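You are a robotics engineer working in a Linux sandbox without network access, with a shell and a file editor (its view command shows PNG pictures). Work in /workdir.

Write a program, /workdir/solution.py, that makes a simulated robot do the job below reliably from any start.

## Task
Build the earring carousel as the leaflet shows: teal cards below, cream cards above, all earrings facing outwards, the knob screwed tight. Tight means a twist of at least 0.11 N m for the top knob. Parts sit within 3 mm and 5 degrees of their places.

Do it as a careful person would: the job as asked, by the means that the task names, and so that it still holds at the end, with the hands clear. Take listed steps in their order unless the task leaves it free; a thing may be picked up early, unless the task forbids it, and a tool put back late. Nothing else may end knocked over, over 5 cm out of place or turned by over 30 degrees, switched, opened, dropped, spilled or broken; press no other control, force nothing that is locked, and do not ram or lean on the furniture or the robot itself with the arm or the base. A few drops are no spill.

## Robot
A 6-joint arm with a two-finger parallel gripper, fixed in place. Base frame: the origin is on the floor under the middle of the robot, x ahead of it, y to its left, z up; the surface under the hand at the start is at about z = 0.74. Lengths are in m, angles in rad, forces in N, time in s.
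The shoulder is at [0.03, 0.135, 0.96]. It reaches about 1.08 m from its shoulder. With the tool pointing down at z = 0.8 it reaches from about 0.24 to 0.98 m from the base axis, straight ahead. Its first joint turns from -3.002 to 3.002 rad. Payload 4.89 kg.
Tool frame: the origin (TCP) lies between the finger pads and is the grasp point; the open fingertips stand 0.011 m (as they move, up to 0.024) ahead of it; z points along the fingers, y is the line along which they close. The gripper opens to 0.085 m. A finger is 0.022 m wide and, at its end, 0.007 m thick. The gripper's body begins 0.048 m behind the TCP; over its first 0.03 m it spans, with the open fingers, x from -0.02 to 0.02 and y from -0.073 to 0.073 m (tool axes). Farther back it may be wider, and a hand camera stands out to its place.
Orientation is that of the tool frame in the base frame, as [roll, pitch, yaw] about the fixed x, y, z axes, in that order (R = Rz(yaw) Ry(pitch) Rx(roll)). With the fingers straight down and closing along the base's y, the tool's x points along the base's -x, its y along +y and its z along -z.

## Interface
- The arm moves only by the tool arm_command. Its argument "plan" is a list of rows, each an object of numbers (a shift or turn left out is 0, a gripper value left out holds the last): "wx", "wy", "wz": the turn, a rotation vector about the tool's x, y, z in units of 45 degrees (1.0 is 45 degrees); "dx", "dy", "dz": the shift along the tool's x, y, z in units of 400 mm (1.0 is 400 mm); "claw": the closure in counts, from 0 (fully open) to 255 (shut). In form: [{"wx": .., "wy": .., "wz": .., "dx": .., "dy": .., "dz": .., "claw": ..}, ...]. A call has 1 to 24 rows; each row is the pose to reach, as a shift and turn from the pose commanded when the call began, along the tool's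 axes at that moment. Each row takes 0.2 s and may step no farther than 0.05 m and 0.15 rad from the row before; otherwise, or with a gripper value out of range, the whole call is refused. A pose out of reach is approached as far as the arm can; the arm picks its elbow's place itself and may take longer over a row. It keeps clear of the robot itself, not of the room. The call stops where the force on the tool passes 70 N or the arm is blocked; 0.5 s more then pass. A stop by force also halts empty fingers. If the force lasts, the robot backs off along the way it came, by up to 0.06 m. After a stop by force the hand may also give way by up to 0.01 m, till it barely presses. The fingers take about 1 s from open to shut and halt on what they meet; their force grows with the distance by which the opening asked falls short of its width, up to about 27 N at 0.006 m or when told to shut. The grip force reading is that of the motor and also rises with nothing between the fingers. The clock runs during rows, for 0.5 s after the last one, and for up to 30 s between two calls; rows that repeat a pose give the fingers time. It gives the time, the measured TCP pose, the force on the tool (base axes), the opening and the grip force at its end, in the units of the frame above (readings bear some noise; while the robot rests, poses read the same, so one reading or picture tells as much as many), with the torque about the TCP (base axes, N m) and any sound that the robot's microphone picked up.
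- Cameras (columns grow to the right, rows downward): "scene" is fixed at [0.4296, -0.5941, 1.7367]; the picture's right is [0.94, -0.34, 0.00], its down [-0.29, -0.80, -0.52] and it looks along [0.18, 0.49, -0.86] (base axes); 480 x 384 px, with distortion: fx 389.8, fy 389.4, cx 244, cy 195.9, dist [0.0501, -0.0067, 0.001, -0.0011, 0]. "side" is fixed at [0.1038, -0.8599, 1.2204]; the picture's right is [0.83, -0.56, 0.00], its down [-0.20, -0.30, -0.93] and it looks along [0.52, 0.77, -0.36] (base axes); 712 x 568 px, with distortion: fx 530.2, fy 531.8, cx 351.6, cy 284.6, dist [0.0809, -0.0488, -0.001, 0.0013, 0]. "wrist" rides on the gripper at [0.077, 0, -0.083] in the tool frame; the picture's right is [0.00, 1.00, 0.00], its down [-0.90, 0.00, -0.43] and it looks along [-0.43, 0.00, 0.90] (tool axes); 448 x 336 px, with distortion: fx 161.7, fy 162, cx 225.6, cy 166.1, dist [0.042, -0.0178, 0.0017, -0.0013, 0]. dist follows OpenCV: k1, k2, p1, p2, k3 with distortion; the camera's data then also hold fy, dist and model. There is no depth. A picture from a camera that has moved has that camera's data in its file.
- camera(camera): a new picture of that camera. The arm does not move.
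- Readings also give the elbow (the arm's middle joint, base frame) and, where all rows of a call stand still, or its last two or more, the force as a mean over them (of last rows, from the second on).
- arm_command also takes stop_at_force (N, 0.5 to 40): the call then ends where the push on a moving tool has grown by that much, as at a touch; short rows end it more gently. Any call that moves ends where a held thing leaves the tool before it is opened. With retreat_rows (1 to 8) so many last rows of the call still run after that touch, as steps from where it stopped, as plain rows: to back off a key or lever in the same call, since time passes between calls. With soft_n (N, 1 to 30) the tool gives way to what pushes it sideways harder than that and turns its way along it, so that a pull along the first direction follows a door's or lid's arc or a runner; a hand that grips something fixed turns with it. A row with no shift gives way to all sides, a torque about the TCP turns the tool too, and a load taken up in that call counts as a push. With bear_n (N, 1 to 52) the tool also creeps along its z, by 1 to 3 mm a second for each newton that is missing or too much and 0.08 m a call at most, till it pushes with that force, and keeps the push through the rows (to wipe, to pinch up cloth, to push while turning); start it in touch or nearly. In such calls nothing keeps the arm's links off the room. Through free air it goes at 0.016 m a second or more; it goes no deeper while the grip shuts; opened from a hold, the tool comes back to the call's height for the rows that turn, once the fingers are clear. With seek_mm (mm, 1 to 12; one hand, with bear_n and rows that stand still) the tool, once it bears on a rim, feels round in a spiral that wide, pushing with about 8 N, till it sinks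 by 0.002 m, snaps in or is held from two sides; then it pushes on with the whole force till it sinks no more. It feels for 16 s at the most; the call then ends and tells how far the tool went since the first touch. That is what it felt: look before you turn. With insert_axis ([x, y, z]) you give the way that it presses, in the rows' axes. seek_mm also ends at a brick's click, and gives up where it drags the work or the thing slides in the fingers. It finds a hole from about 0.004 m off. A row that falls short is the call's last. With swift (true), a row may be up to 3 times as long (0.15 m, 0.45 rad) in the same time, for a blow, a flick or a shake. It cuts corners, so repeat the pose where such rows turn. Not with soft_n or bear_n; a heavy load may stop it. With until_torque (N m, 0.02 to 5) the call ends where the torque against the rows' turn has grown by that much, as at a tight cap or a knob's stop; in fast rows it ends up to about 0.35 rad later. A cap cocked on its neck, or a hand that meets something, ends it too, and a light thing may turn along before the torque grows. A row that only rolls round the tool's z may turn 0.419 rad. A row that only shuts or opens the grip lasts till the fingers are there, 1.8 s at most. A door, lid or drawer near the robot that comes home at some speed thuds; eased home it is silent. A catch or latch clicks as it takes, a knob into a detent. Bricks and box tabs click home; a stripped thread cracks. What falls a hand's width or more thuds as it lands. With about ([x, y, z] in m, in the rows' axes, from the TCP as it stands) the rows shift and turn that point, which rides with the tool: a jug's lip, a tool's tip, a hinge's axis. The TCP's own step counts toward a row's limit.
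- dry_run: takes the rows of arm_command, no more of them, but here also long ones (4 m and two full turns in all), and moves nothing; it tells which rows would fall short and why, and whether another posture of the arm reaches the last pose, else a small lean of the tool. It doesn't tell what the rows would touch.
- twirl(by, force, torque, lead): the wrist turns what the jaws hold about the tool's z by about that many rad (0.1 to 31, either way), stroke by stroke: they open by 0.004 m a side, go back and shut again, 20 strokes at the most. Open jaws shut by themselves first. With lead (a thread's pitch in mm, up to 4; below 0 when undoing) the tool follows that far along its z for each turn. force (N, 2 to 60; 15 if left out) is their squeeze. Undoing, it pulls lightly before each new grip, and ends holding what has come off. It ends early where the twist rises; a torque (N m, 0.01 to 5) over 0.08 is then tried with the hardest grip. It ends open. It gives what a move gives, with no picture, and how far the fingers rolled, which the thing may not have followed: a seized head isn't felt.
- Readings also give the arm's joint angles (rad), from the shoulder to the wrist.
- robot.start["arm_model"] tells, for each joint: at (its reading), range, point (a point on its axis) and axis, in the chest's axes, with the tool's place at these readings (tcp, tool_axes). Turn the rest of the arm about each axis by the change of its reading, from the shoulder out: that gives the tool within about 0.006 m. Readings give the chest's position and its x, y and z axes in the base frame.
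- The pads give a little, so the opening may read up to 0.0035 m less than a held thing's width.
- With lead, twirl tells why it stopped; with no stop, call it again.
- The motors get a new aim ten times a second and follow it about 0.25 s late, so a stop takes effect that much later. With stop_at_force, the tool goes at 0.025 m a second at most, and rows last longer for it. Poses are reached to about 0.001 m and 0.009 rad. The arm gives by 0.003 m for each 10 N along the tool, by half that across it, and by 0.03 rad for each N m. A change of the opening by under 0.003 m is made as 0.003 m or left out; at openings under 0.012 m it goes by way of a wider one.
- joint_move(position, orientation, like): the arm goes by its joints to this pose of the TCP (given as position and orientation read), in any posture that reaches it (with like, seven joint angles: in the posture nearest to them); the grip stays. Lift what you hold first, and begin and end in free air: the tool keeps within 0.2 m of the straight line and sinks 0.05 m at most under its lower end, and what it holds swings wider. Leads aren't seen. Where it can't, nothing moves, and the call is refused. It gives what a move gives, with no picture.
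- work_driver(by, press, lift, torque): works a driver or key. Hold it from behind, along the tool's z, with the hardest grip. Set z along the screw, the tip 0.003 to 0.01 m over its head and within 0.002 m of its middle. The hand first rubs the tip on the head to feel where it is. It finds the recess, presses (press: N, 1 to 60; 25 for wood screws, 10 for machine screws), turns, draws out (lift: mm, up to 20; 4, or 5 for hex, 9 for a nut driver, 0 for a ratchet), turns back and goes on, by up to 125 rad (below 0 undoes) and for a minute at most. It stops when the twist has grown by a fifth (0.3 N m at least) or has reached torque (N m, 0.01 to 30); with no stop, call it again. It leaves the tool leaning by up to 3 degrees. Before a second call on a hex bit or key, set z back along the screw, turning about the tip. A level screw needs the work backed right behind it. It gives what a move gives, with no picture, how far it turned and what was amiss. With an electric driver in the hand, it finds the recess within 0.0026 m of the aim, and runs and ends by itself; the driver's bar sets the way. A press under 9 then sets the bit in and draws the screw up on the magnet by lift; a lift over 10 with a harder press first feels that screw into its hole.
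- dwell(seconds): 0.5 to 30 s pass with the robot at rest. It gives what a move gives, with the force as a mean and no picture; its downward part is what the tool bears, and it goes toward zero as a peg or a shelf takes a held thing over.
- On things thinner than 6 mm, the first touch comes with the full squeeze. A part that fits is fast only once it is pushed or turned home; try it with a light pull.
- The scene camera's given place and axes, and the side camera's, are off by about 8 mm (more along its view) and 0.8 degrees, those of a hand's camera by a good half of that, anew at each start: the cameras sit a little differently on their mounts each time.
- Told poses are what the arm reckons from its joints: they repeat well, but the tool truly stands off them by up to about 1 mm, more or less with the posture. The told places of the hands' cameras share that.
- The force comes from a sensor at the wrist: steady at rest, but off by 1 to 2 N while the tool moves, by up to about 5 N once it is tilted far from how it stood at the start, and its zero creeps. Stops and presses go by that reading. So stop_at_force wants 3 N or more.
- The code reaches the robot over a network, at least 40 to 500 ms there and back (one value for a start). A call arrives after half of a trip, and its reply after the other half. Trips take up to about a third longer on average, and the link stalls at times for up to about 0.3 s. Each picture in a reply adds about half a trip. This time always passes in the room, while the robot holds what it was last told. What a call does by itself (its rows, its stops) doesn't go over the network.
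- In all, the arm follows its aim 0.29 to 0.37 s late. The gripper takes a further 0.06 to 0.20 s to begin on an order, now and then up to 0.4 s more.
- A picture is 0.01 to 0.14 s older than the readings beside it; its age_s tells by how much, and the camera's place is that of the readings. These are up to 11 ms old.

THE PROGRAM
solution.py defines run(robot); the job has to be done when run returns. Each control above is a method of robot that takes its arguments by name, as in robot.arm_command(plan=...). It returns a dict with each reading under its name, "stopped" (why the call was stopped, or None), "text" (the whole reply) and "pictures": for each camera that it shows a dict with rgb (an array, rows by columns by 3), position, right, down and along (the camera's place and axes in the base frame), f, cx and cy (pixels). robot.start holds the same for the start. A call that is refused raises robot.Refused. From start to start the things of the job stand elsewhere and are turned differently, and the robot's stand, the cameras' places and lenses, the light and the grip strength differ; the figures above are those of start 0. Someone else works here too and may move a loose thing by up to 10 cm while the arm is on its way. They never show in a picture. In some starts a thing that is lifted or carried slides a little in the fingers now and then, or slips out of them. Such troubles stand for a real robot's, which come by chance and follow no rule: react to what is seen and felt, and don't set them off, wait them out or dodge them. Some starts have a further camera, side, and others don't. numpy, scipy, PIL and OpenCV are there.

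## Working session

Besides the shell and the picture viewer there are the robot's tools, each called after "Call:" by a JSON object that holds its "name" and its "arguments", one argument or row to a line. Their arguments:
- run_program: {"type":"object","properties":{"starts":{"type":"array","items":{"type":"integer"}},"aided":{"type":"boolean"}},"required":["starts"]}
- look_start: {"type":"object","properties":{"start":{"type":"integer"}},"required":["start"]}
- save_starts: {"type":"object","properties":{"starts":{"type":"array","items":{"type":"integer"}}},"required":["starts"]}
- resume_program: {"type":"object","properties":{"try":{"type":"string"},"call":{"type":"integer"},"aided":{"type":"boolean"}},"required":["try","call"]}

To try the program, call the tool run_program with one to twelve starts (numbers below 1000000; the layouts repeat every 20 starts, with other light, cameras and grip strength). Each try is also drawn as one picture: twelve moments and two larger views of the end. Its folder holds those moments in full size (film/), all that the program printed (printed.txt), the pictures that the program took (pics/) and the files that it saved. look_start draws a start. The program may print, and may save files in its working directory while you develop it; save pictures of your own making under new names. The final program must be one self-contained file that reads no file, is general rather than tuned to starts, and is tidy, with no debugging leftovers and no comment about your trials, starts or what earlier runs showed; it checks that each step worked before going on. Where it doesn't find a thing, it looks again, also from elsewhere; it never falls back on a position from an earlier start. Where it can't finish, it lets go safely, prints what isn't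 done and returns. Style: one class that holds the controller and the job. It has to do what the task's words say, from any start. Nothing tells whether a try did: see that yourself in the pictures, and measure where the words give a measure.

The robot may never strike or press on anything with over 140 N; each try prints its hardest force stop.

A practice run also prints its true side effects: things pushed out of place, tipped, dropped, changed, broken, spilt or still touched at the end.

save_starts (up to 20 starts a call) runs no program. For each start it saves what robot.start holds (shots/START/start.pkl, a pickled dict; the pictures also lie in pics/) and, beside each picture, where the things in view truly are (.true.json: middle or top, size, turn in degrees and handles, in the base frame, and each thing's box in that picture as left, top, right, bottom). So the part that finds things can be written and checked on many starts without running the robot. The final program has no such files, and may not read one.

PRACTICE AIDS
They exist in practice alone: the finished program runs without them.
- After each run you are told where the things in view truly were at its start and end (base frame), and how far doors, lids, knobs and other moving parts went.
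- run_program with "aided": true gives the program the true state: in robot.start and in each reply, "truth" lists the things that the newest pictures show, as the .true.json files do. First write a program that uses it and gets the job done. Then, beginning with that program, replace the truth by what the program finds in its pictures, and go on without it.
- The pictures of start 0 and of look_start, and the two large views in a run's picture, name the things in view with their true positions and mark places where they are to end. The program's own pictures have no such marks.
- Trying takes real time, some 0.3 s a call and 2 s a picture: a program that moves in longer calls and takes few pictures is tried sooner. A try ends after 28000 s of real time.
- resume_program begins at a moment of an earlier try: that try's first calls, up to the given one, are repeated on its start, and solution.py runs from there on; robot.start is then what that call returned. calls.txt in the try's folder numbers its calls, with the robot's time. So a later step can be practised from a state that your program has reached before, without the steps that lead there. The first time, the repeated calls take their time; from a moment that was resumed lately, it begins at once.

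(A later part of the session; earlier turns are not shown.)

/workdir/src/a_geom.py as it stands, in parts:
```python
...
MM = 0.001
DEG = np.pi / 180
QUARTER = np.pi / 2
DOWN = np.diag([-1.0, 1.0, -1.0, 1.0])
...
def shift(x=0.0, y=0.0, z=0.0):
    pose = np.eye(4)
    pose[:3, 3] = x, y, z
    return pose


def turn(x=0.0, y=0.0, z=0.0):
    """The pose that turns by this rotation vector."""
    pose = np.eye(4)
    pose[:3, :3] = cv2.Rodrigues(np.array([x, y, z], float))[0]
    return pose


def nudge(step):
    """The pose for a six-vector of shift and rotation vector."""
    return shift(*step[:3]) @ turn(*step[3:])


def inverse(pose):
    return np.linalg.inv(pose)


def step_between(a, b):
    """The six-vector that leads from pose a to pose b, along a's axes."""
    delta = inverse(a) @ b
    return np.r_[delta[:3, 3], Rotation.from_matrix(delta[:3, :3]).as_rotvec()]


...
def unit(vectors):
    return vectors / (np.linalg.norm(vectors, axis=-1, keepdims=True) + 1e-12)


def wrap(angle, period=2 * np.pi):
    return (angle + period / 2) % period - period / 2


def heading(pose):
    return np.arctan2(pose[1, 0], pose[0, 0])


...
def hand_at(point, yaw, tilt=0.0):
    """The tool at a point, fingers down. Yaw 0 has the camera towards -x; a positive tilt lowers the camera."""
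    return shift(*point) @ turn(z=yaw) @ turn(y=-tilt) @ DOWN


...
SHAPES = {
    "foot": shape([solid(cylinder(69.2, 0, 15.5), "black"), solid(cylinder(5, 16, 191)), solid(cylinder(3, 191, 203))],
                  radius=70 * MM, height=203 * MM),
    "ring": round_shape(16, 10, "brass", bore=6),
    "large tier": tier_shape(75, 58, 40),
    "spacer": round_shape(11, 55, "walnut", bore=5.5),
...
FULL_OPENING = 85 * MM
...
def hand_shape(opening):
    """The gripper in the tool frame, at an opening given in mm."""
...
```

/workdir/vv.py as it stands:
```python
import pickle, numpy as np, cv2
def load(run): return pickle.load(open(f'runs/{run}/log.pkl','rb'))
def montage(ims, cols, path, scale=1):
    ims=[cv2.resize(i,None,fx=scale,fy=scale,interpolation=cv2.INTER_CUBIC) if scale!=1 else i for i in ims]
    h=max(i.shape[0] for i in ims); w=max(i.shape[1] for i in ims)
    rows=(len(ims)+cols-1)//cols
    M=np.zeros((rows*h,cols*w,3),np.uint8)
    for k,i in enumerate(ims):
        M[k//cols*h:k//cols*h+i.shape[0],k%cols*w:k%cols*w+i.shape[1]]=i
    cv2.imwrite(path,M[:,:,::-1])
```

View /workdir/v/a.png

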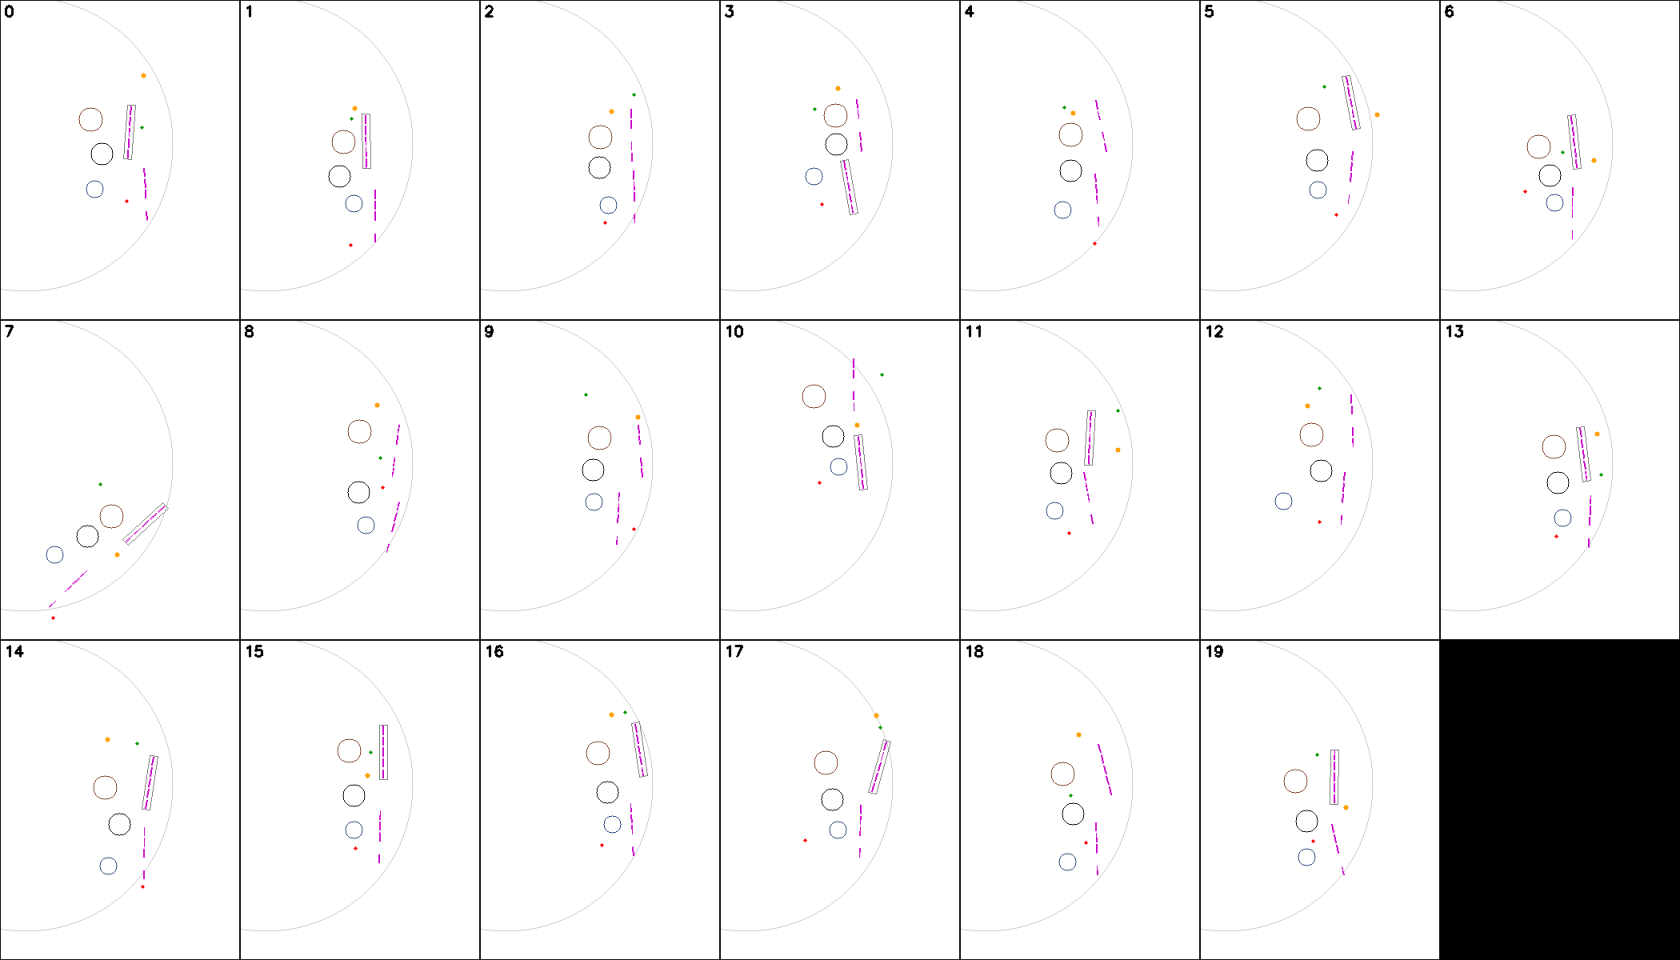

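View /workdir/v/b.png

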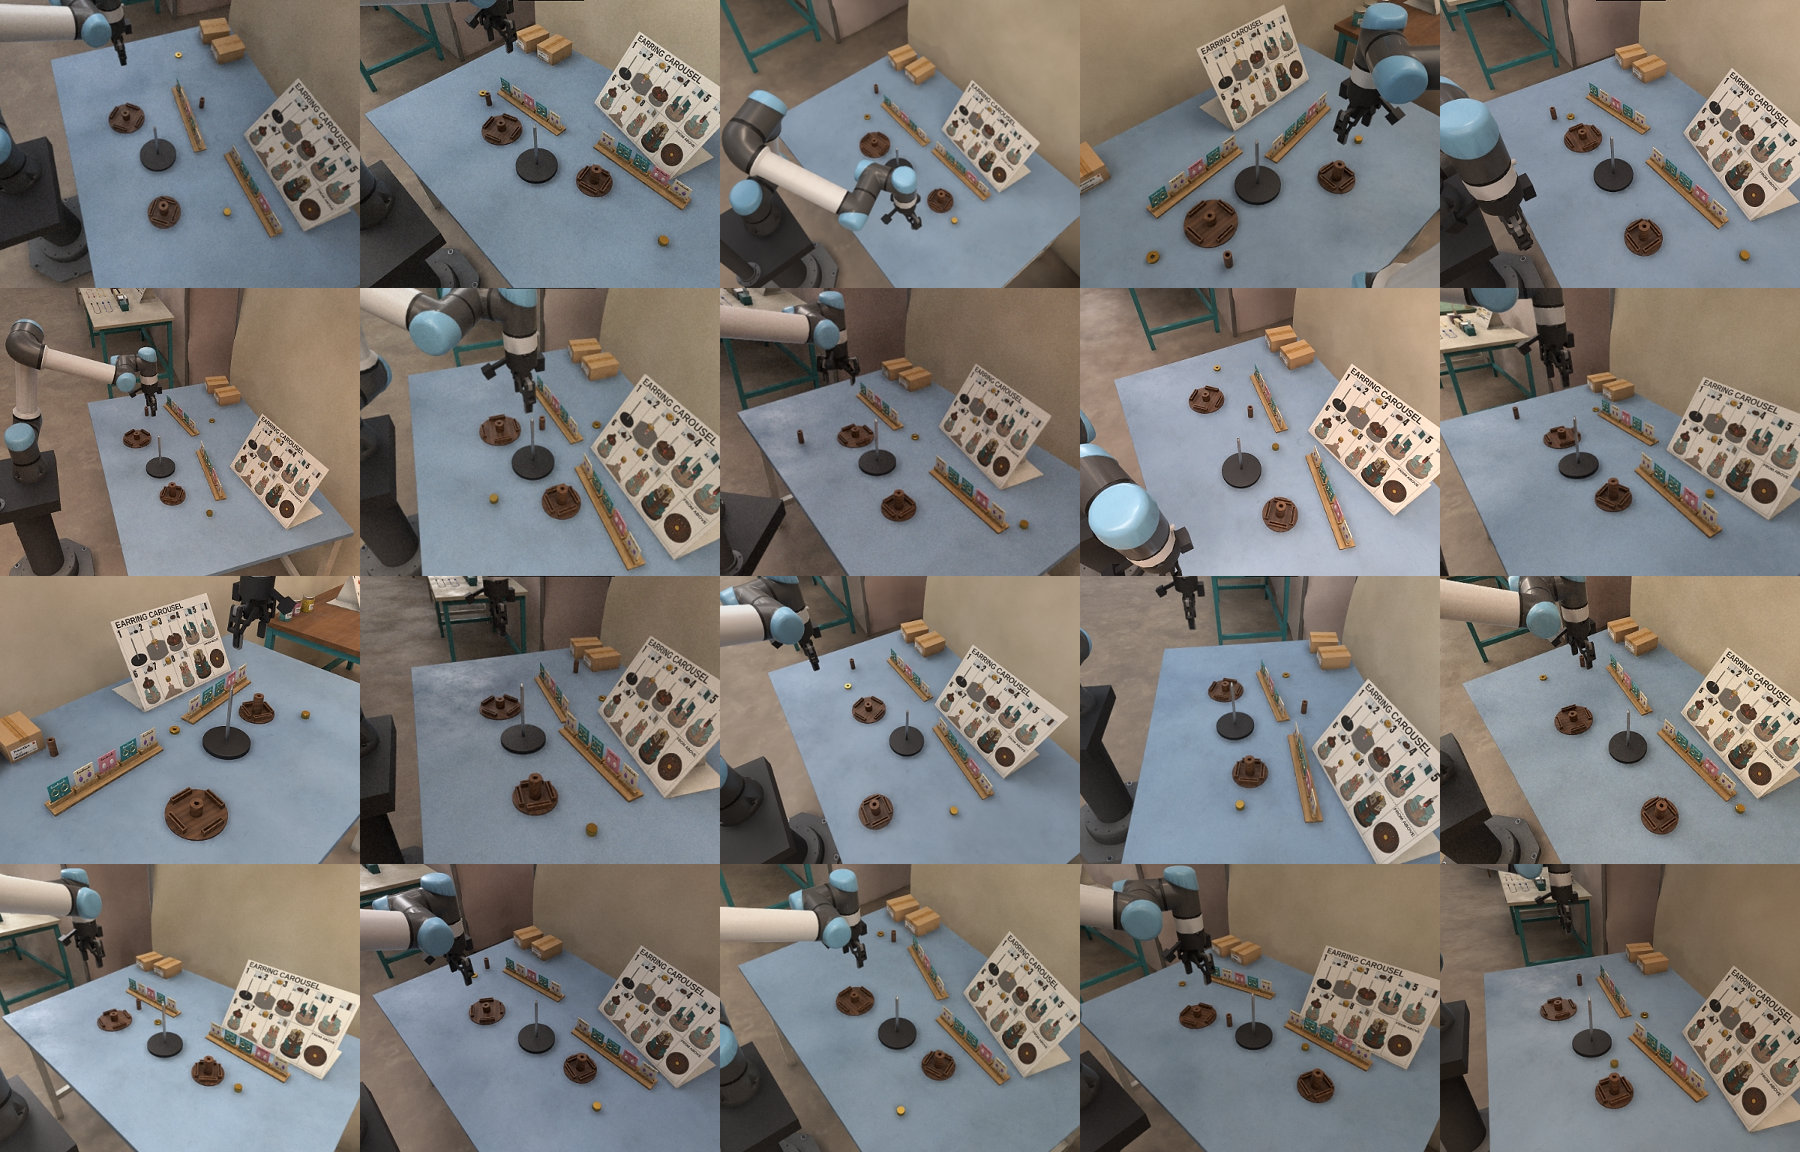

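```bash
cd /workdir && python3 - <<'EOF'
exec(open('src/a_geom.py').read())
import pickle
np.set_printoptions(precision=4,suppress=True,linewidth=150)
for s in [0,1,7,12,103]:
    d=pickle.load(open(f'shots/{s}/start.pkl','rb')); p=d['pictures']['wrist']
    T=np.eye(4); T[:3,:3]=Rotation.from_euler('xyz',d['orientation']).as_matrix(); T[:3,3]=d['position']
    C=np.eye(4); C[:3]=np.c_[p['right'],p['down'],p['along'],p['position']]
    M=inverse(T)@C; print(s,M[:3,3],M[:3,2],M[:3,0],p['f'],p['rgb'].shape,d['orientation'],np.array(d['arm_model']['point'][0]))
h=hand_shape(50); print(len(h.fingers),len(h.body),{k:len(v.skin) for k,v in SHAPES.items()})
EOF
grep -h -i "twirl\|stopp" runs/005_start0/printed.txt | cut -c1-700 | head; python3 - <<'EOF'
from vv import *
L=load('005_start0'); print(L[0][2].keys()); print(L[0][2]['text'][:600])
EOF
```

```text
0 [ 0.0772  0.     -0.083 ] [-0.4306 -0.0006  0.9026] [-0.0003  1.      0.0005] 161.7 (336, 448, 3) [-3.141, 0.0, -3.142] [0.06 0.   0.  ]
1 [ 0.0766  0.0004 -0.0829] [-0.4298 -0.0015  0.9029] [-0.0025  1.      0.0005] 161.7 (336, 448, 3) [-3.141, 0.0, -3.141] [0.06 0.   0.  ]
7 [ 0.0775  0.     -0.0827] [-0.4305  0.0009  0.9026] [ 0.0003  1.     -0.0009] 161.7 (336, 448, 3) [-3.142, -0.002, 3.14] [0.06 0.   0.  ]
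12 [ 0.0774 -0.0002 -0.083 ] [-0.4302  0.0003  0.9028] [-0.0011  1.     -0.0007] 161.7 (336, 448, 3) [-3.141, 0.0, 3.142] [0.06 0.   0.  ]
103 [ 0.0766 -0.0006 -0.083 ] [-0.4307  0.0007  0.9025] [ 0.0003  1.     -0.0006] 161.7 (336, 448, 3) [3.142, 0.0, 3.141] [0.06 0.   0.  ]
592 1414 {'foot': 2686, 'ring': 178, 'large tier': 3576, 'spacer': 386, 'small tier': 3038, 'knob': 166, 'rack': 3788, 'teal card': 234, 'cream card': 234, 'other card': 234}
STOPPED stopped in row 1: the force on the tool changed by as much as was asked; the commanded pose now lies on the row's line, as far along as the tool got
STOPPED stopped in row 1: the force on the tool changed by as much as was asked; the commanded pose now lies on the row's line, as far along as the tool got
STOPPED stopped in row 1: the force on the tool changed by as much as was asked; the commanded pose now lies on the row's line, as far along as the tool got
STOPPED stopped in row 5: the held thing left the tool; the commanded pose is now the measured one
STOPPED stopped in row 2: the force on the tool changed by as much as was asked; the commanded pose now lies on the row's line, as far along as the tool got
STOPPED stopped in row 1: the force on the tool changed by as much as was asked; the commanded pose now lies on the row's line, as far along as the tool got
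{'stopped': None, 'clock': 274.0, 'position': [0.5379, -0.0597, 0.9632], 'orientation': [3.142, 0.007, 0.559], 'ft_force': [-0.5, 1.0, -0.3], 'mean force': [-0.42, 0.94, -0.32], 'ft_torque': [-0.14, -0.06, -0.01], 'width': 0.0383, 'finger_force': 0.0, 'fingers rolled': 12.008, 'strokes': 5}
{'stopped': None, 'clock': 324.9, 'position': [0.5385, -0.059, 0.9625], 'orientation': [-3.128, 0.016, 1.124], 'ft_force': [-0.6, 0.6, 0.3], 'mean force': [-0.38, 0.46, 0.31], 'ft_torque': [-0.07, -0.09, -0.02], 'width': 0.0383, 'finger_force': 0.1, 'fingers rolled': 12.008, 'strokes': 5}
{'stopped': None, 'clock': 376.7, 'position': [0.5385, -0.0593, 0.9613], 'orientation': [-3.112, -0.002, 1.693], 'ft_force': [-0.8, 0.5, 0.0], 'mean force': [-0.61, 0.31, 0.02], 'ft_torque': [-0.05, -0.1, -0.02], 'width': 0.0389, 'finger_force': 0.0, 'fingers rolled': 12.008, 'strokes': 5}
dict_keys(['stopped', 'text', 'taken', 'truth', 'pictures'])
taken
```

```bash
cd /workdir && python3 - <<'EOF'
exec(open('src/a_geom.py').read())
import pickle
np.set_printoptions(precision=2,suppress=True,linewidth=150)
N=shift(0.077,0,-0.083)@turn(y=-25.5*DEG)@turn(z=QUARTER)
A=[];B=[];D=[]
for s in list(range(20))+list(range(100,120)):
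    d=pickle.load(open(f'shots/{s}/start.pkl','rb')); p=d['pictures']['wrist']; m=d['arm_model']
    T=np.eye(4); T[:3,:3]=Rotation.from_euler('xyz',d['orientation']).as_matrix(); T[:3,3]=d['position']
    C=np.eye(4); C[:3]=np.c_[p['right'],p['down'],p['along'],p['position']]
    E=np.eye(4); E[:3,:3]=np.array(m['tool_axes']).T; E[:3,3]=np.array(m['tcp'])+[0,0,.96]
    A.append(step_between(E,T)); B.append(step_between(E,C@inverse(N))); D.append(step_between(T,C@inverse(N)))
for n,X in (('reading-model',A),('cam-model',B),('cam-reading',D)):
    X=np.array(X)*1e3; print(n,X.mean(0),X.std(0))
EOF
cat runs/006*/printed.txt | head -30
```

```text
reading-model [-0.01 -0.05 -0.02 -0.    0.03  0.05] [0.1  0.16 0.12 0.65 0.51 0.69]
cam-model [-0.07 -0.03  0.06 -0.19  0.35  0.18] [0.34 0.35 0.17 0.84 0.9  0.76]
cam-reading [-0.06  0.02  0.08 -0.19  0.33  0.13] [0.36 0.34 0.2  0.92 1.   0.94]cat: 'runs/006*/printed.txt': No such file or directory
```

```bash
cd /workdir && cat > src/c_arm.py <<'EOF'


# ------------------------------------------------------------------------------------------------ the robot and its job

UPPER_ARM, FOREARM, WRIST_ASIDE, WRIST_LINK, WRIST_TO_TCP = 0.425, 0.392, 0.127, 0.1, 0.242
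LINK_RADIUS = 0.05
ROLL_LIMIT = 2.9
CAMERA_MOUNT = shift(0.077, 0, -0.083) @ turn(y=-25.5 * DEG) @ turn(z=QUARTER)
TABLE_HEIGHT = 0.74
ROWS_PER_CALL = 24
ROW_TURN = 0.125
ROOM = 20 * MM


class CarouselBuilder:
    """Controls the arm, keeps track of the things on the table and builds the carousel."""

    def __init__(self, robot):
        self.robot = robot
        self.reading = robot.start
        self.shoulder = np.add(robot.start["chest position"], robot.start["arm_model"]["point"][0])
        self.aim = self.tool()
        self.opening = FULL_OPENING
        self.mount = CAMERA_MOUNT
        self.white_balance = None
        self.table = TABLE_HEIGHT
        self.things = []
        self.clutter = None
        self.held = None
        self.in_hand = None

    # -------------------------------------------------------------------------------------------- the arm

    def tool(self):
        """The measured pose of the tool."""
        rotation = Rotation.from_euler("xyz", self.reading["orientation"]).as_rotvec()
        return shift(*self.reading["position"]) @ turn(*rotation)

    def links(self, pose):
        """Points along the middle of the forearm and wrist at a tool pose, and the wrist's roll. None if too far."""
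        up = np.array([0.0, 0.0, 1.0])
        wrist = pose[:3, 3] - WRIST_TO_TCP * pose[:3, 2] - self.shoulder
        if np.hypot(*wrist[:2]) < 0.27:
            return None
        swing = np.arctan2(wrist[1], wrist[0]) - np.arcsin(WRIST_ASIDE / np.hypot(*wrist[:2]))
        ahead, left = turn(z=swing)[:3, :2].T
        link = unit(np.cross(pose[:3, 2], left))
        bend = wrist - WRIST_LINK * link
        end = bend - WRIST_ASIDE * left
        span = np.linalg.norm(end)
        if not 0.2 < span < 0.806:
            return None
        rise = np.arctan2(end[2], end @ ahead) + np.arccos((UPPER_ARM ** 2 + span ** 2 - FOREARM ** 2)
                                                           / (2 * UPPER_ARM * span))
        elbow = UPPER_ARM * (np.cos(rise) * ahead + np.sin(rise) * up)
        bones = [(0.135 * left, elbow + 0.135 * left), (elbow, end), (end - 0.03 * left, bend),
                 (bend - 0.03 * link, wrist), (wrist - 0.03 * pose[:3, 2], wrist + 0.04 * pose[:3, 2])]
        points = np.vstack([np.linspace(a, b, int(np.linalg.norm(b - a) / 0.02) + 2) for a, b in bones])
        return points + self.shoulder, np.arctan2(link @ pose[:3, 1], -link @ pose[:3, 0])

    def can_reach(self, pose):
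        posture = self.links(pose)
        return posture is not None and abs(posture[1]) < ROLL_LIMIT

    def drive(self, poses, **options):
        """Runs the tool through these poses, one a row. Returns whether it went all the way."""
        for first in range(0, len(poses), ROWS_PER_CALL):
            batch = poses[first:first + ROWS_PER_CALL]
            claw = 255 * (1 - self.opening / FULL_OPENING)
            units = np.array([0.4, 0.4, 0.4, np.pi / 4, np.pi / 4, np.pi / 4])
            plan = [dict(zip(("dx", "dy", "dz", "wx", "wy", "wz"), (step_between(self.aim, pose) / units).tolist()),
                         claw=round(claw)) for pose in batch]
            self.reading = self.robot.arm_command(plan=plan, **options)
            stop = self.reading["stopped"]
            if stop and "as much as was asked" in stop:
                way = unit(batch[-1][:3, 3] - self.aim[:3, 3])
                self.aim = shift(*way * (way @ (self.tool() - self.aim)[:3, 3])) @ self.aim
                return False
            if stop:
                self.aim = self.tool()
                raise RuntimeError(f"the arm {stop}")
            self.aim = batch[-1]
            error = step_between(self.aim, self.tool())
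            if np.linalg.norm(error[:3]) > 15 * MM or np.linalg.norm(error[3:]) > 4 * DEG:
                self.aim = self.tool()
                raise RuntimeError("the arm did not get where it was sent")
            if not options and len(batch) > 3:
                # The commanded pose is only known by adding up the steps, so it is kept near the measured one.
                self.aim = self.aim @ nudge(error * np.where(np.abs(error) > [1.3 * MM] * 3 + [9e-3] * 3, 0.7, 0.2))
        return True

    def glide(self, target, stride=20 * MM, **options):
        """Moves in a straight line. Returns whether it went all the way."""
        start, step = self.aim, step_between(self.aim, target)
        count = int(max(np.linalg.norm(step[:3]) / stride, np.linalg.norm(step[3:]) / ROW_TURN)) + 1
        return self.drive([start @ nudge(step * k / count) for k in range(1, count + 1)], **options)

    def rise(self, height, stride=20 * MM):
        self.glide(self.within_reach(shift(z=height) @ self.aim), stride)

    def set_opening(self, opening):
        self.opening = opening
        self.drive([self.aim] * 3)

    def within_reach(self, pose):
        """The pose, drawn towards the robot as far as it has to be."""
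        inward = -unit(np.r_[pose[:2, 3] - self.shoulder[:2], 0])
        if np.hypot(*pose[:2, 3]) < 0.6:
            inward = -inward
        for distance in np.arange(0, 0.3, 4 * MM):
            if self.links(shift(*distance * inward) @ pose) is not None:
                return shift(*distance * inward) @ pose
        return pose

    def polar(self, pose):
        """A pose as distance and bearing from the first joint, height, yaw against the arm, and what lean remains."""
        x, y = pose[:2, 3] - self.shoulder[:2]
        yaw = np.arctan2(-pose[0, 1], pose[1, 1])
        wrist = pose[:2, 3] - WRIST_TO_TCP * pose[:2, 2] - self.shoulder[:2]
        swing = np.arctan2(wrist[1], wrist[0]) - np.arcsin(min(WRIST_ASIDE / np.hypot(*wrist), 1))
        lean = Rotation.from_matrix((turn(z=-yaw) @ pose @ DOWN)[:3, :3]).as_rotvec()
        return np.r_[np.hypot(x, y), np.arctan2(y, x), pose[2, 3], swing + wrap(yaw - swing), lean]

    def along(self, corners, stride):
        """Poses along a path that is straight between polar corners, eased at both ends."""
        def pose_at(r, bearing, z, yaw, *lean):
            point = self.shoulder[:2] + r * np.array([np.cos(bearing), np.sin(bearing)])
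            return self.within_reach(shift(*point, z) @ turn(z=yaw) @ turn(*lean) @ DOWN)

        fine = [pose_at(*point) for a, b in zip(corners, corners[1:]) for point in np.linspace(a, b, 12)]
        steps = np.array([step_between(a, b) for a, b in zip(fine, fine[1:])])
        rows = np.r_[0, np.cumsum(np.maximum(np.linalg.norm(steps[:, :3], axis=1) / stride,
                                             np.linalg.norm(steps[:, 3:], axis=1) / ROW_TURN) + 1e-9)]
        count = int(rows[-1]) + 3
        pace = np.cumsum(np.minimum(1, 0.4 * np.minimum(np.arange(1, count + 1), np.arange(count, 0, -1))))
        points = np.vstack([np.linspace(a, b, 12) for a, b in zip(corners, corners[1:])])
        return [pose_at(*(np.interp(row, rows, column) for column in points.T)) for row in pace / pace[-1] * rows[-1]]

    def travel(self, target, opening=None):
        """Goes up, across at the lowest height that is clear, and down to the target."""
        self.opening = self.opening if opening is None else opening
        start, end = self.polar(self.aim), self.polar(target)
        obstacles = self.obstacles()
        for height in np.arange(min(start[2], end[2]), self.table + 0.5, 0.03):
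            over = [np.r_[point[:2], max(point[2], height), point[3:]] for point in (start, end)]
            if self.clutter is None or all(self.clearance(pose, FULL_OPENING if opening else self.opening, obstacles,
                                                          self.in_hand and (self.held, self.in_hand[0])) > 0.75 * ROOM
                                           for pose in self.along(over, 30 * MM)):
                break
        self.drive(self.along([start, *over, end], 35 * MM if self.held else 45 * MM) + [target])
EOF
cat > dev_survey.py <<'EOF'
def run(robot):
    import pickle
    B=CarouselBuilder(robot); B.obstacles=lambda:None
    log=[]
    def snap(tag):
        r=robot.camera(camera='wrist'); log.append(dict(tag=tag,pic=r['pictures']['wrist'],truth=r['truth'],tool=B.tool(),aim=B.aim,q=B.reading['joint angles'],elbow=B.reading['elbow'],clock=B.reading['clock']))
    T={t['name']:t for t in robot.start['truth']}
    mid=np.arctan2(T['carousel foot']['centre'][1],T['carousel foot']['centre'][0])
    mid=-45*DEG if mid<-30*DEG else 0
    snap('start')
    B.travel(hand_at([*B.aim[:2,3],1.16],heading(B.aim@DOWN)))
    for r,bs in((0.45,(-45,0,45)),(0.8,(45,22.5,0,-22.5,-45))):
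        for b in bs:
            b=b*DEG+mid
            B.travel(hand_at([r*np.cos(b),r*np.sin(b),1.15],b)); snap('survey')
    c=np.array(T['large tier']['centre']); b=np.arctan2(c[1],c[0])
    for yaw,tilt in((-140,0),(-70,-20),(0,20),(90,0)):
        H=hand_at([0,0,0],b+yaw*DEG,tilt*DEG); C=H@CAMERA_MOUNT@turn(x=8*DEG)
        H=shift(*(c-0.33*C[:3,2]-C[:3,3]))@H
        if not B.can_reach(H): print('no reach',yaw); continue
        B.travel(H); snap('calib')
    pickle.dump(log,open('log.pkl','wb'))
    print(B.reading['clock'])
EOF
cat src/a_geom.py src/b_vision.py src/c_arm.py dev_survey.py > solution.py; python3 -c "
exec(open('solution.py').read())
import pickle
class R: start=pickle.load(open('shots/0/start.pkl','rb'))
B=CarouselBuilder(R); p,r=B.links(B.aim); print(r,p[[0,21,22,23,42,43]].round(3),R.start['elbow'])
print(B.polar(B.aim))
P=B.along([B.polar(B.aim),B.polar(hand_at([.5,-.5,.9],2,.5))],.045)
print(np.array([np.linalg.norm(step_between(a,b).reshape(2,3),axis=1) for a,b in zip([B.aim]+P,P)]).round(3).T)
"
```

```text
0.23203237809623975 [[0.029 0.131 0.96 ]
 [0.051 0.137 1.365]
 [0.052 0.137 1.384]
 [0.083 0.006 1.384]
 [0.422 0.085 1.252]
 [0.44  0.09  1.245]] [0.0802, 0.012, 1.3839]
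[ 5.06760071e-01  4.84652552e-01  1.00330000e+00 -4.07346410e-04
 -5.92653590e-04 -2.19467703e-16 -6.80925399e-20]
[[0.017 0.034 0.043 0.043 0.044 0.044 0.044 0.044 0.044 0.044 0.044 0.044
  0.044 0.044 0.044 0.044 0.044 0.044 0.035 0.018]
 [0.049 0.098 0.122 0.122 0.121 0.119 0.118 0.115 0.114 0.113 0.111 0.11
  0.108 0.107 0.105 0.104 0.103 0.102 0.081 0.04 ]]
```

Call:
{"name": "run_program", "arguments": {
  "starts": [0,6,7,11],
  "aided": true
}}

```text
start 0: the program ran to its end; ended at 45 s after 25 calls; force stops 0; side effects: none; picture: runs/007_start0/film.png
truly, at the start (base frame, m): carousel foot middle [0.538, -0.06, 0.842], turned 79.0 degrees; bearing ring middle [0.797, 0.428, 0.745], turned 68.0 degrees; spacer tube middle [0.786, 0.105, 0.767], turned -164.0 degrees; large tier middle [0.469, 0.152, 0.76], turned -132.0 degrees; earring card middle [0.718, 0.209, 0.782], turned -94.0 degrees; earring card middle [0.705, 0.005, 0.782], turned -94.0 degrees; earring card middle [0.807, -0.246, 0.782], turned -87.0 degrees; earring card middle [0.81, -0.313, 0.782], turned -87.0 degrees; small tier middle [0.49, -0.281, 0.775], turned -128.0 degrees; earring card middle [0.713, 0.141, 0.782], turned -94.0 degrees; earring card middle [0.7, -0.063, 0.782], turned -94.0 degrees; earring card middle [0.803, -0.178, 0.782], turned -87.0 degrees; earring card middle [0.817, -0.449, 0.782], turned -87.0 degrees; top knob middle [0.694, -0.358, 0.749], turned 153.0 degrees; earring card middle [0.709, 0.073, 0.782], turned -94.0 degrees; card rack middle [0.711, 0.073, 0.751], turned -94.0 degrees
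truly, at the end (base frame, m): carousel foot middle [0.538, -0.06, 0.842], turned 79.0 degrees; bearing ring middle [0.797, 0.428, 0.745], turned 68.0 degrees; spacer tube middle [0.786, 0.105, 0.767], turned -164.0 degrees; large tier middle [0.469, 0.152, 0.76], turned -132.0 degrees; earring card middle [0.718, 0.209, 0.782], turned -94.0 degrees; earring card middle [0.705, 0.005, 0.782], turned -94.0 degrees; earring card middle [0.807, -0.246, 0.782], turned -87.0 degrees; earring card middle [0.81, -0.313, 0.782], turned -87.0 degrees; small tier middle [0.49, -0.281, 0.775], turned -128.0 degrees; earring card middle [0.713, 0.141, 0.782], turned -94.0 degrees; earring card middle [0.7, -0.063, 0.782], turned -94.0 degrees; earring card middle [0.803, -0.178, 0.782], turned -87.0 degrees; earring card middle [0.817, -0.449, 0.782], turned -87.0 degrees; top knob middle [0.694, -0.358, 0.749], turned 153.0 degrees; earring card middle [0.709, 0.073, 0.782], turned -94.0 degrees; card rack middle [0.711, 0.073, 0.751], turned -94.0 degrees
no reach 0
44.4

start 6: the program ran to its end; ended at 51 s after 26 calls; force stops 0; side effects: none; picture: runs/007_start6/film.png
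truly, at the start (base frame, m): carousel foot middle [0.585, -0.198, 0.842], turned -90.0 degrees; bearing ring middle [0.86, -0.101, 0.745], turned -102.0 degrees; spacer tube middle [0.666, -0.052, 0.767], turned -161.0 degrees; large tier middle [0.518, -0.015, 0.76], turned -93.0 degrees; earring card middle [0.724, 0.147, 0.782], turned -84.0 degrees; earring card middle [0.747, -0.056, 0.782], turned -84.0 degrees; earring card middle [0.727, -0.364, 0.782], turned -90.0 degrees; earring card middle [0.727, -0.432, 0.782], turned -90.0 degrees; small tier middle [0.619, -0.365, 0.775], turned -176.0 degrees; earring card middle [0.731, 0.079, 0.782], turned -84.0 degrees; earring card middle [0.754, -0.123, 0.782], turned -84.0 degrees; earring card middle [0.728, -0.296, 0.782], turned -90.0 degrees; earring card middle [0.727, -0.568, 0.782], turned -90.0 degrees; top knob middle [0.433, -0.296, 0.749], turned 113.0 degrees; earring card middle [0.739, 0.012, 0.782], turned -84.0 degrees; card rack middle [0.741, 0.012, 0.751], turned -84.0 degrees
truly, at the end (base frame, m): carousel foot middle [0.585, -0.198, 0.842], turned -90.0 degrees; bearing ring middle [0.86, -0.101, 0.745], turned -102.0 degrees; spacer tube middle [0.666, -0.052, 0.767], turned -161.0 degrees; large tier middle [0.518, -0.015, 0.76], turned -93.0 degrees; earring card middle [0.724, 0.147, 0.782], turned -84.0 degrees; earring card middle [0.747, -0.056, 0.782], turned -84.0 degrees; earring card middle [0.727, -0.364, 0.782], turned -90.0 degrees; earring card middle [0.727, -0.432, 0.782], turned -90.0 degrees; small tier middle [0.619, -0.365, 0.775], turned -176.0 degrees; earring card middle [0.731, 0.079, 0.782], turned -84.0 degrees; earring card middle [0.754, -0.123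, 0.782], turned -84.0 degrees; earring card middle [0.728, -0.296, 0.782], turned -90.0 degrees; earring card middle [0.727, -0.568, 0.782], turned -90.0 degrees; top knob middle [0.433, -0.296, 0.749], turned 113.0 degrees; earring card middle [0.739, 0.012, 0.782], turned -84.0 degrees; card rack middle [0.741, 0.012, 0.751], turned -84.0 degrees
50.8

start 7: the program crashed; ended at 7 s after 3 calls; force stops 0; side effects: none; picture: runs/007_start7/film.png
truly, at the start (base frame, m): carousel foot middle [0.448, -0.451, 0.842], turned -22.0 degrees; bearing ring middle [0.634, -0.566, 0.745], turned -15.0 degrees; spacer tube middle [0.526, -0.125, 0.767], turned 50.0 degrees; large tier middle [0.599, -0.327, 0.76], turned 135.0 degrees; earring card middle [0.909, -0.282, 0.782], turned -137.0 degrees; earring card middle [0.759, -0.42, 0.782], turned -137.0 degrees; earring card middle [0.375, -0.733, 0.782], turned -136.0 degrees; earring card middle [0.326, -0.78, 0.782], turned -136.0 degrees; small tier middle [0.242, -0.567, 0.775], turned -41.0 degrees; earring card middle [0.859, -0.328, 0.782], turned -137.0 degrees; earring card middle [0.709, -0.466, 0.782], turned -137.0 degrees; earring card middle [0.424, -0.685, 0.782], turned -136.0 degrees; earring card middle [0.229, -0.875, 0.782], turned -136.0 degrees; top knob middle [0.234, -0.961, 0.749], turned -102.0 degrees; earring card middle [0.809, -0.374, 0.782], turned -137.0 degrees; card rack middle [0.81, -0.375, 0.751], turned -137.0 degrees
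truly, at the end (base frame, m): carousel foot middle [0.448, -0.451, 0.842], turned -22.0 degrees; bearing ring middle [0.634, -0.566, 0.745], turned -15.0 degrees; spacer tube middle [0.526, -0.125, 0.767], turned 50.0 degrees; large tier middle [0.599, -0.327, 0.76], turned 135.0 degrees; earring card middle [0.909, -0.282, 0.782], turned -137.0 degrees; earring card middle [0.759, -0.42, 0.782], turned -137.0 degrees; earring card middle [0.375, -0.733, 0.782], turned -136.0 degrees; earring card middle [0.326, -0.78, 0.782], turned -136.0 degrees; small tier middle [0.242, -0.567, 0.775], turned -41.0 degrees; earring card middle [0.859, -0.328, 0.782], turned -137.0 degrees; earring card middle [0.709, -0.466, 0.782], turned -137.0 degrees; earring card middle [0.424, -0.685, 0.782], turned -136.0 degrees; earring card middle [0.229, -0.875, 0.782], turned -136.0 degrees; top knob middle [0.234, -0.961, 0.749], turned -102.0 degrees
Traceback (most recent call last):
  File "solution.py", line 550, in run
    B.travel(hand_at([r*np.cos(b),r*np.sin(b),1.15],b)); snap('survey')
    ~~~~~~~~^^^^^^^^^^^^^^^^^^^^^^^^^^^^^^^^^^^^^^^^^^^
  File "solution.py", line 535, in travel
    self.drive(self.along([start, *over, end], 35 * MM if self.held else 45 * MM) + [target])
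    ~~~~~~~~~~^^^^^^^^^^^^^^^^^^^^^^^^^^^^^^^^^^^^^^^^^^^^^^^^^^^^^^^^^^^^^^^^^^^^^^^^^^^^^^^
  File "solution.py", line 471, in drive
    raise RuntimeError("the arm did not get where it was sent")
RuntimeError: the arm did not get where it was sent

start 11: the program ran to its end; ended at 45 s after 26 calls; force stops 0; side effects: none; picture: runs/007_start11/film.png
truly, at the start (base frame, m): carousel foot middle [0.532, -0.056, 0.842], turned 172.0 degrees; bearing ring middle [0.886, 0.09, 0.745], turned 169.0 degrees; spacer tube middle [0.885, 0.333, 0.767], turned 95.0 degrees; large tier middle [0.509, 0.149, 0.76], turned 127.0 degrees; earring card middle [0.717, 0.298, 0.782], turned -93.0 degrees; earring card middle [0.708, 0.094, 0.782], turned -93.0 degrees; earring card middle [0.692, -0.143, 0.782], turned -81.0 degrees; earring card middle [0.703, -0.211, 0.782], turned -81.0 degrees; small tier middle [0.493, -0.291, 0.775], turned 84.0 degrees; earring card middle [0.714, 0.23, 0.782], turned -93.0 degrees; earring card middle [0.705, 0.026, 0.782], turned -93.0 degrees; earring card middle [0.681, -0.076, 0.782], turned -81.0 degrees; earring card middle [0.725, -0.345, 0.782], turned -81.0 degrees; top knob middle [0.58, -0.431, 0.749], turned -57.0 degrees; earring card middle [0.711, 0.162, 0.782], turned -93.0 degrees; card rack middle [0.713, 0.162, 0.751], turned -93.0 degrees
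truly, at the end (base frame, m): carousel foot middle [0.532, -0.056, 0.842], turned 172.0 degrees; bearing ring middle [0.886, 0.09, 0.745], turned 169.0 degrees; spacer tube middle [0.885, 0.333, 0.767], turned 95.0 degrees; large tier middle [0.509, 0.149, 0.76], turned 127.0 degrees; earring card middle [0.717, 0.298, 0.782], turned -93.0 degrees; earring card middle [0.708, 0.094, 0.782], turned -93.0 degrees; earring card middle [0.692, -0.143, 0.782], turned -81.0 degrees; earring card middle [0.703, -0.211, 0.782], turned -81.0 degrees; small tier middle [0.493, -0.291, 0.775], turned 84.0 degrees; earring card middle [0.714, 0.23, 0.782], turned -93.0 degrees; earring card middle [0.705, 0.026, 0.782], turned -93.0 degrees; earring card middle [0.681, -0.076, 0.782], turned -81.0 degrees; earring card middle [0.725, -0.345, 0.782], turned -81.0 degrees; top knob middle [0.58, -0.431, 0.749], turned -57.0 degrees; earring card middle [0.711, 0.162, 0.782], turned -93.0 degrees; card rack middle [0.713, 0.162, 0.751], turned -93.0 degrees
45.0
```

```bash
ls /workdir/runs
```

```text
002_start0
003_start0
004_start0
005_start0
007_start0
007_start11
007_start6
007_start7
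```

```bash
cd /workdir && cut -c1-400 runs/007_start7/calls.txt; ls runs/007_start7 runs/007_start7/pics; python3 - <<'EOF'
exec(open('src/a_geom.py').read());exec(open('src/b_vision.py').read());exec(open('src/c_arm.py').read())
import pickle
np.set_printoptions(precision=1,suppress=True,linewidth=170)
for s in (0,11):
  for e in pickle.load(open(f'runs/007_start{s}/log.pkl','rb')):
    p=e['pic'];C=np.eye(4); C[:3]=np.c_[p['right'],p['down'],p['along'],p['position']]
    K=C@inverse(CAMERA_MOUNT)
    print(e['tag'],'tool-aim',step_between(e['aim'],e['tool'])*1e3,'cam-aim',step_between(e['aim'],K)*1e3,'cam-tool',step_between(e['tool'],K)*1e3)
EOF
```

```text
1 0.2 s camera
2 2.4 s arm_command
3 6.4 s arm_command
runs/007_start7:
calls.txt
film
film.png
pics
printed.txt
solution.py

runs/007_start7/pics:
000_scene.json
000_scene.png
000_side.json
000_side.png
000_wrist.json
000_wrist.png
001_wrist.json
001_wrist.png
start tool-aim [-0.  0.  0. -0.  0.  0.] cam-aim [ 0.1  0.1 -0.   0.3 -0.3  0.2] cam-tool [ 0.1  0.1 -0.   0.3 -0.3  0.2]
survey tool-aim [ 0.1  0.1  0.1 -1.3  2.4 -3. ] cam-aim [ 0.1 -0.2  0.  -1.3  1.3 -2.5] cam-tool [ 0.  -0.3 -0.  -0.1 -1.1  0.5]
survey tool-aim [-0.3  0.1  0.1  1.3 -1.6  2.9] cam-aim [-0.4 -0.1  0.1  2.  -0.9  3.1] cam-tool [-0.1 -0.2 -0.   0.7  0.7  0.2]
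survey tool-aim [ 0.1 -0.2  0.4 -0.5 -0.8 -0.2] cam-aim [ 0.5 -0.2  0.6  1.6 -0.9  0.9] cam-tool [ 0.3  0.   0.2  2.1 -0.1  1.1]
survey tool-aim [-0.  -0.1  0.4 -0.5 -0.8 -0.2] cam-aim [ 0.4 -0.   0.4  1.7 -0.8  1.2] cam-tool [0.4 0.1 0.  2.2 0.  1.4]
survey tool-aim [-0.2 -0.5  0.1 -1.3  0.  -2.3] cam-aim [-0.1 -0.3  0.3 -0.3 -0.3 -1.9] cam-tool [ 0.1  0.1  0.2  1.  -0.3  0.4]
survey tool-aim [ 0.1  0.2  0.2  0.3  1.6 -1.3] cam-aim [ 0.2 -0.2  0.1  1.   0.1 -0.4] cam-tool [ 0.2 -0.4 -0.2  0.7 -1.5  0.9]
survey tool-aim [-0.3 -0.3  0.1 -1.3  1.6  3.1] cam-aim [-0.1 -0.4 -0.   0.2  0.7  2.7] cam-tool [ 0.2 -0.1 -0.1  1.5 -0.9 -0.5]
survey tool-aim [-0.1 -0.3 -0.2 -2.9 -3.2  0.1] cam-aim [-0.1 -0.6 -0.2 -1.3 -2.7  1. ] cam-tool [-0.  -0.3 -0.1  1.6  0.5  0.9]
calib tool-aim [ 0.3 -0.   0.5  1.3 -3.2 -0.4] cam-aim [-0.2 -0.3  0.6  0.3 -2.7  0.1] cam-tool [-0.5 -0.3  0.1 -1.   0.5  0.5]
calib tool-aim [ 0.3 -0.5 -0.  -1.9  3.1  1.7] cam-aim [-0.1 -0.6  0.2 -1.9  0.9  2.2] cam-tool [-0.4 -0.1  0.2  0.  -2.2  0.5]
calib tool-aim [-0.2  0.4  0.1 -0.6  3.   0.6] cam-aim [-0.2  0.8  0.4  0.3  5.1  1. ] cam-tool [0.  0.3 0.3 0.9 2.1 0.4]
start tool-aim [-0.  0.  0. -0.  0. -0.] cam-aim [-0.4  0.5  0.1 -0.1  1.1 -0.9] cam-tool [-0.4  0.5  0.1 -0.1  1.1 -0.9]
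survey tool-aim [-0.5  0.3 -0.7 -1.3  3.2 -1.4] cam-aim [-0.7  0.5 -0.4 -0.2  5.1 -2.1] cam-tool [-0.2  0.2  0.4  1.1  1.9 -0.6]
survey tool-aim [ 0.2  0.4  0.2  2.9 -0.  -1.3] cam-aim [-0.1  0.5  0.5  1.8  1.5 -1.4] cam-tool [-0.4  0.1  0.2 -1.1  1.5 -0.2]
survey tool-aim [-0.1  0.1  0.6  0.5  0.   1.4] cam-aim [-0.6 -0.2  0.4 -2.2  0.3  2.2] cam-tool [-0.5 -0.2 -0.3 -2.6  0.3  0.7]
survey tool-aim [ 0.2  0.2  0.6 -1.3 -0.   3. ] cam-aim [ 0.  -0.   0.6 -1.7  1.2  2. ] cam-tool [-0.1 -0.2 -0.  -0.5  1.2 -1. ]
survey tool-aim [-0.5  0.2  0.3 -1.3  1.6 -3.9] cam-aim [-1.   0.2  0.5 -1.9  2.5 -4.4] cam-tool [-0.5  0.   0.2 -0.6  0.9 -0.5]
survey tool-aim [-0.2  0.2 -0.6 -2.9 -0.   1.3] cam-aim [-0.3  0.1 -0.4 -3.2  0.6  0.9] cam-tool [-0.1 -0.1  0.1 -0.3  0.6 -0.4]
survey tool-aim [-0.3  0.3 -0.5 -0.5  0.  -4.1] cam-aim [-0.7  0.7 -0.3  0.4  2.2 -4.3] cam-tool [-0.4  0.3  0.2  0.8  2.2 -0.2]
survey tool-aim [ 0.4 -0.  -0.2  2.9 -4.   0.2] cam-aim [ 0.1  0.3  0.1  3.3 -2.8 -0.3] cam-tool [-0.3  0.3  0.2  0.4  1.2 -0.5]
calib tool-aim [ 0.5  0.5  0.2  1.3 -4.   1.5] cam-aim [ 0.6  0.4  0.4  2.6 -3.8  0.9] cam-tool [ 0.1 -0.1  0.2  1.4  0.2 -0.6]
calib tool-aim [ 0.2  0.5  0.3  0.6 -0.9 -0.3] cam-aim [-0.   0.9 -0.   0.2 -0.7  1.4] cam-tool [-0.2  0.4 -0.3 -0.4  0.2  1.7]
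calib tool-aim [-0.4  0.2  0.4 -0.3 -1.5  0.1] cam-aim [-0.7  0.3  0.7 -0.6  0.5  1.1] cam-tool [-0.3  0.   0.3 -0.3  2.   1. ]
calib tool-aim [-0.1 -0.2  0.3  2.9  1.6 -0. ] cam-aim [-0.3 -0.4  0.3  0.9  1.4 -0.4] cam-tool [-0.1 -0.2  0.  -2.  -0.2 -0.3]
```

View /workdir/runs/007_start7/film.png

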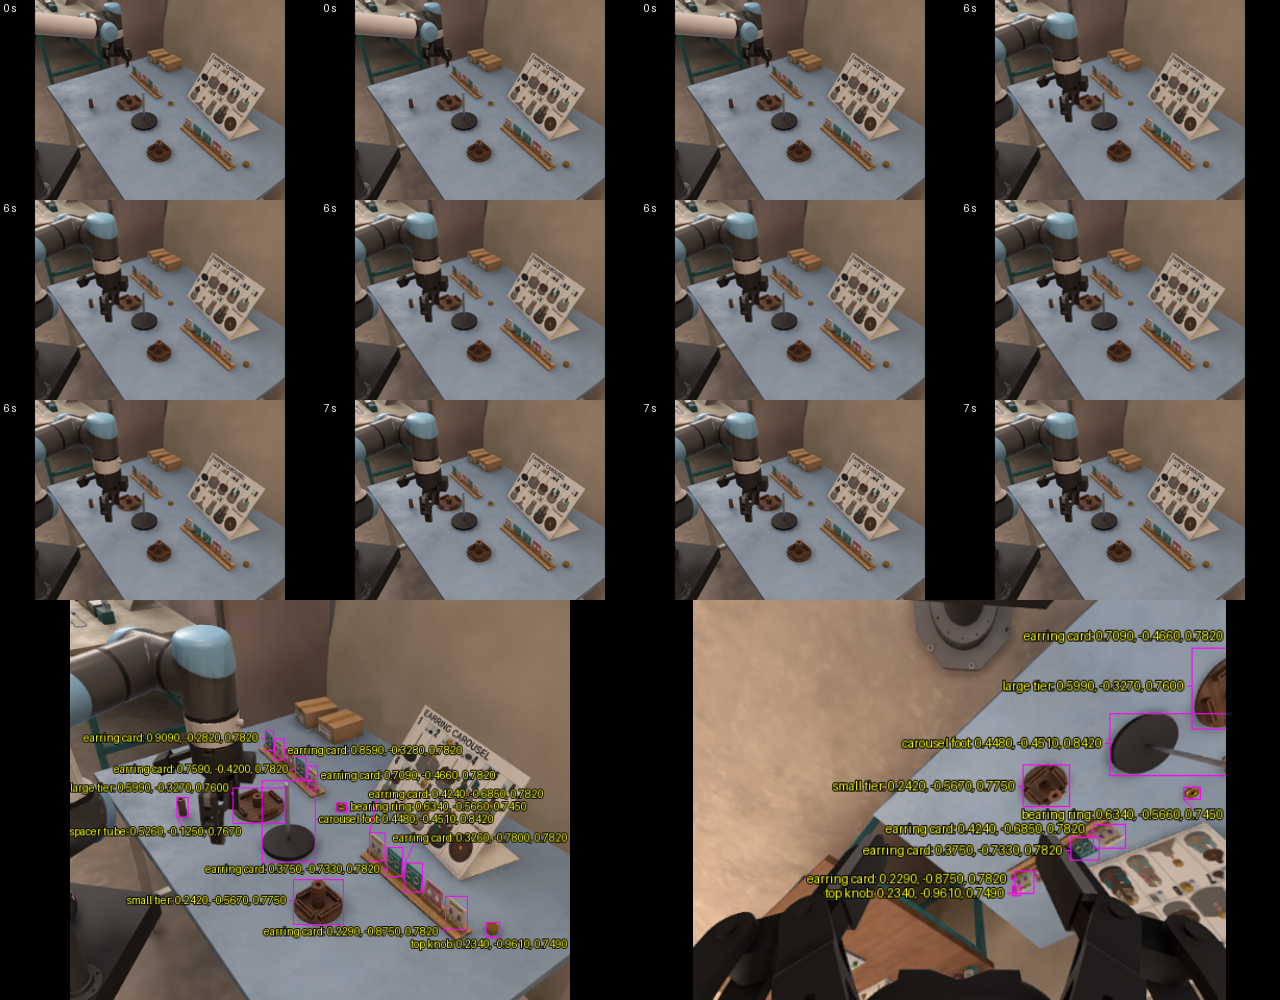

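```bash
cd /workdir && cat > solution.py <<'EOF'
import numpy as np
def run(robot):
    print({k:v for k,v in robot.start.items() if k not in('pictures','truth','text')}); print(robot.start['text'][:900])
EOF
```

```text
(no output)
```

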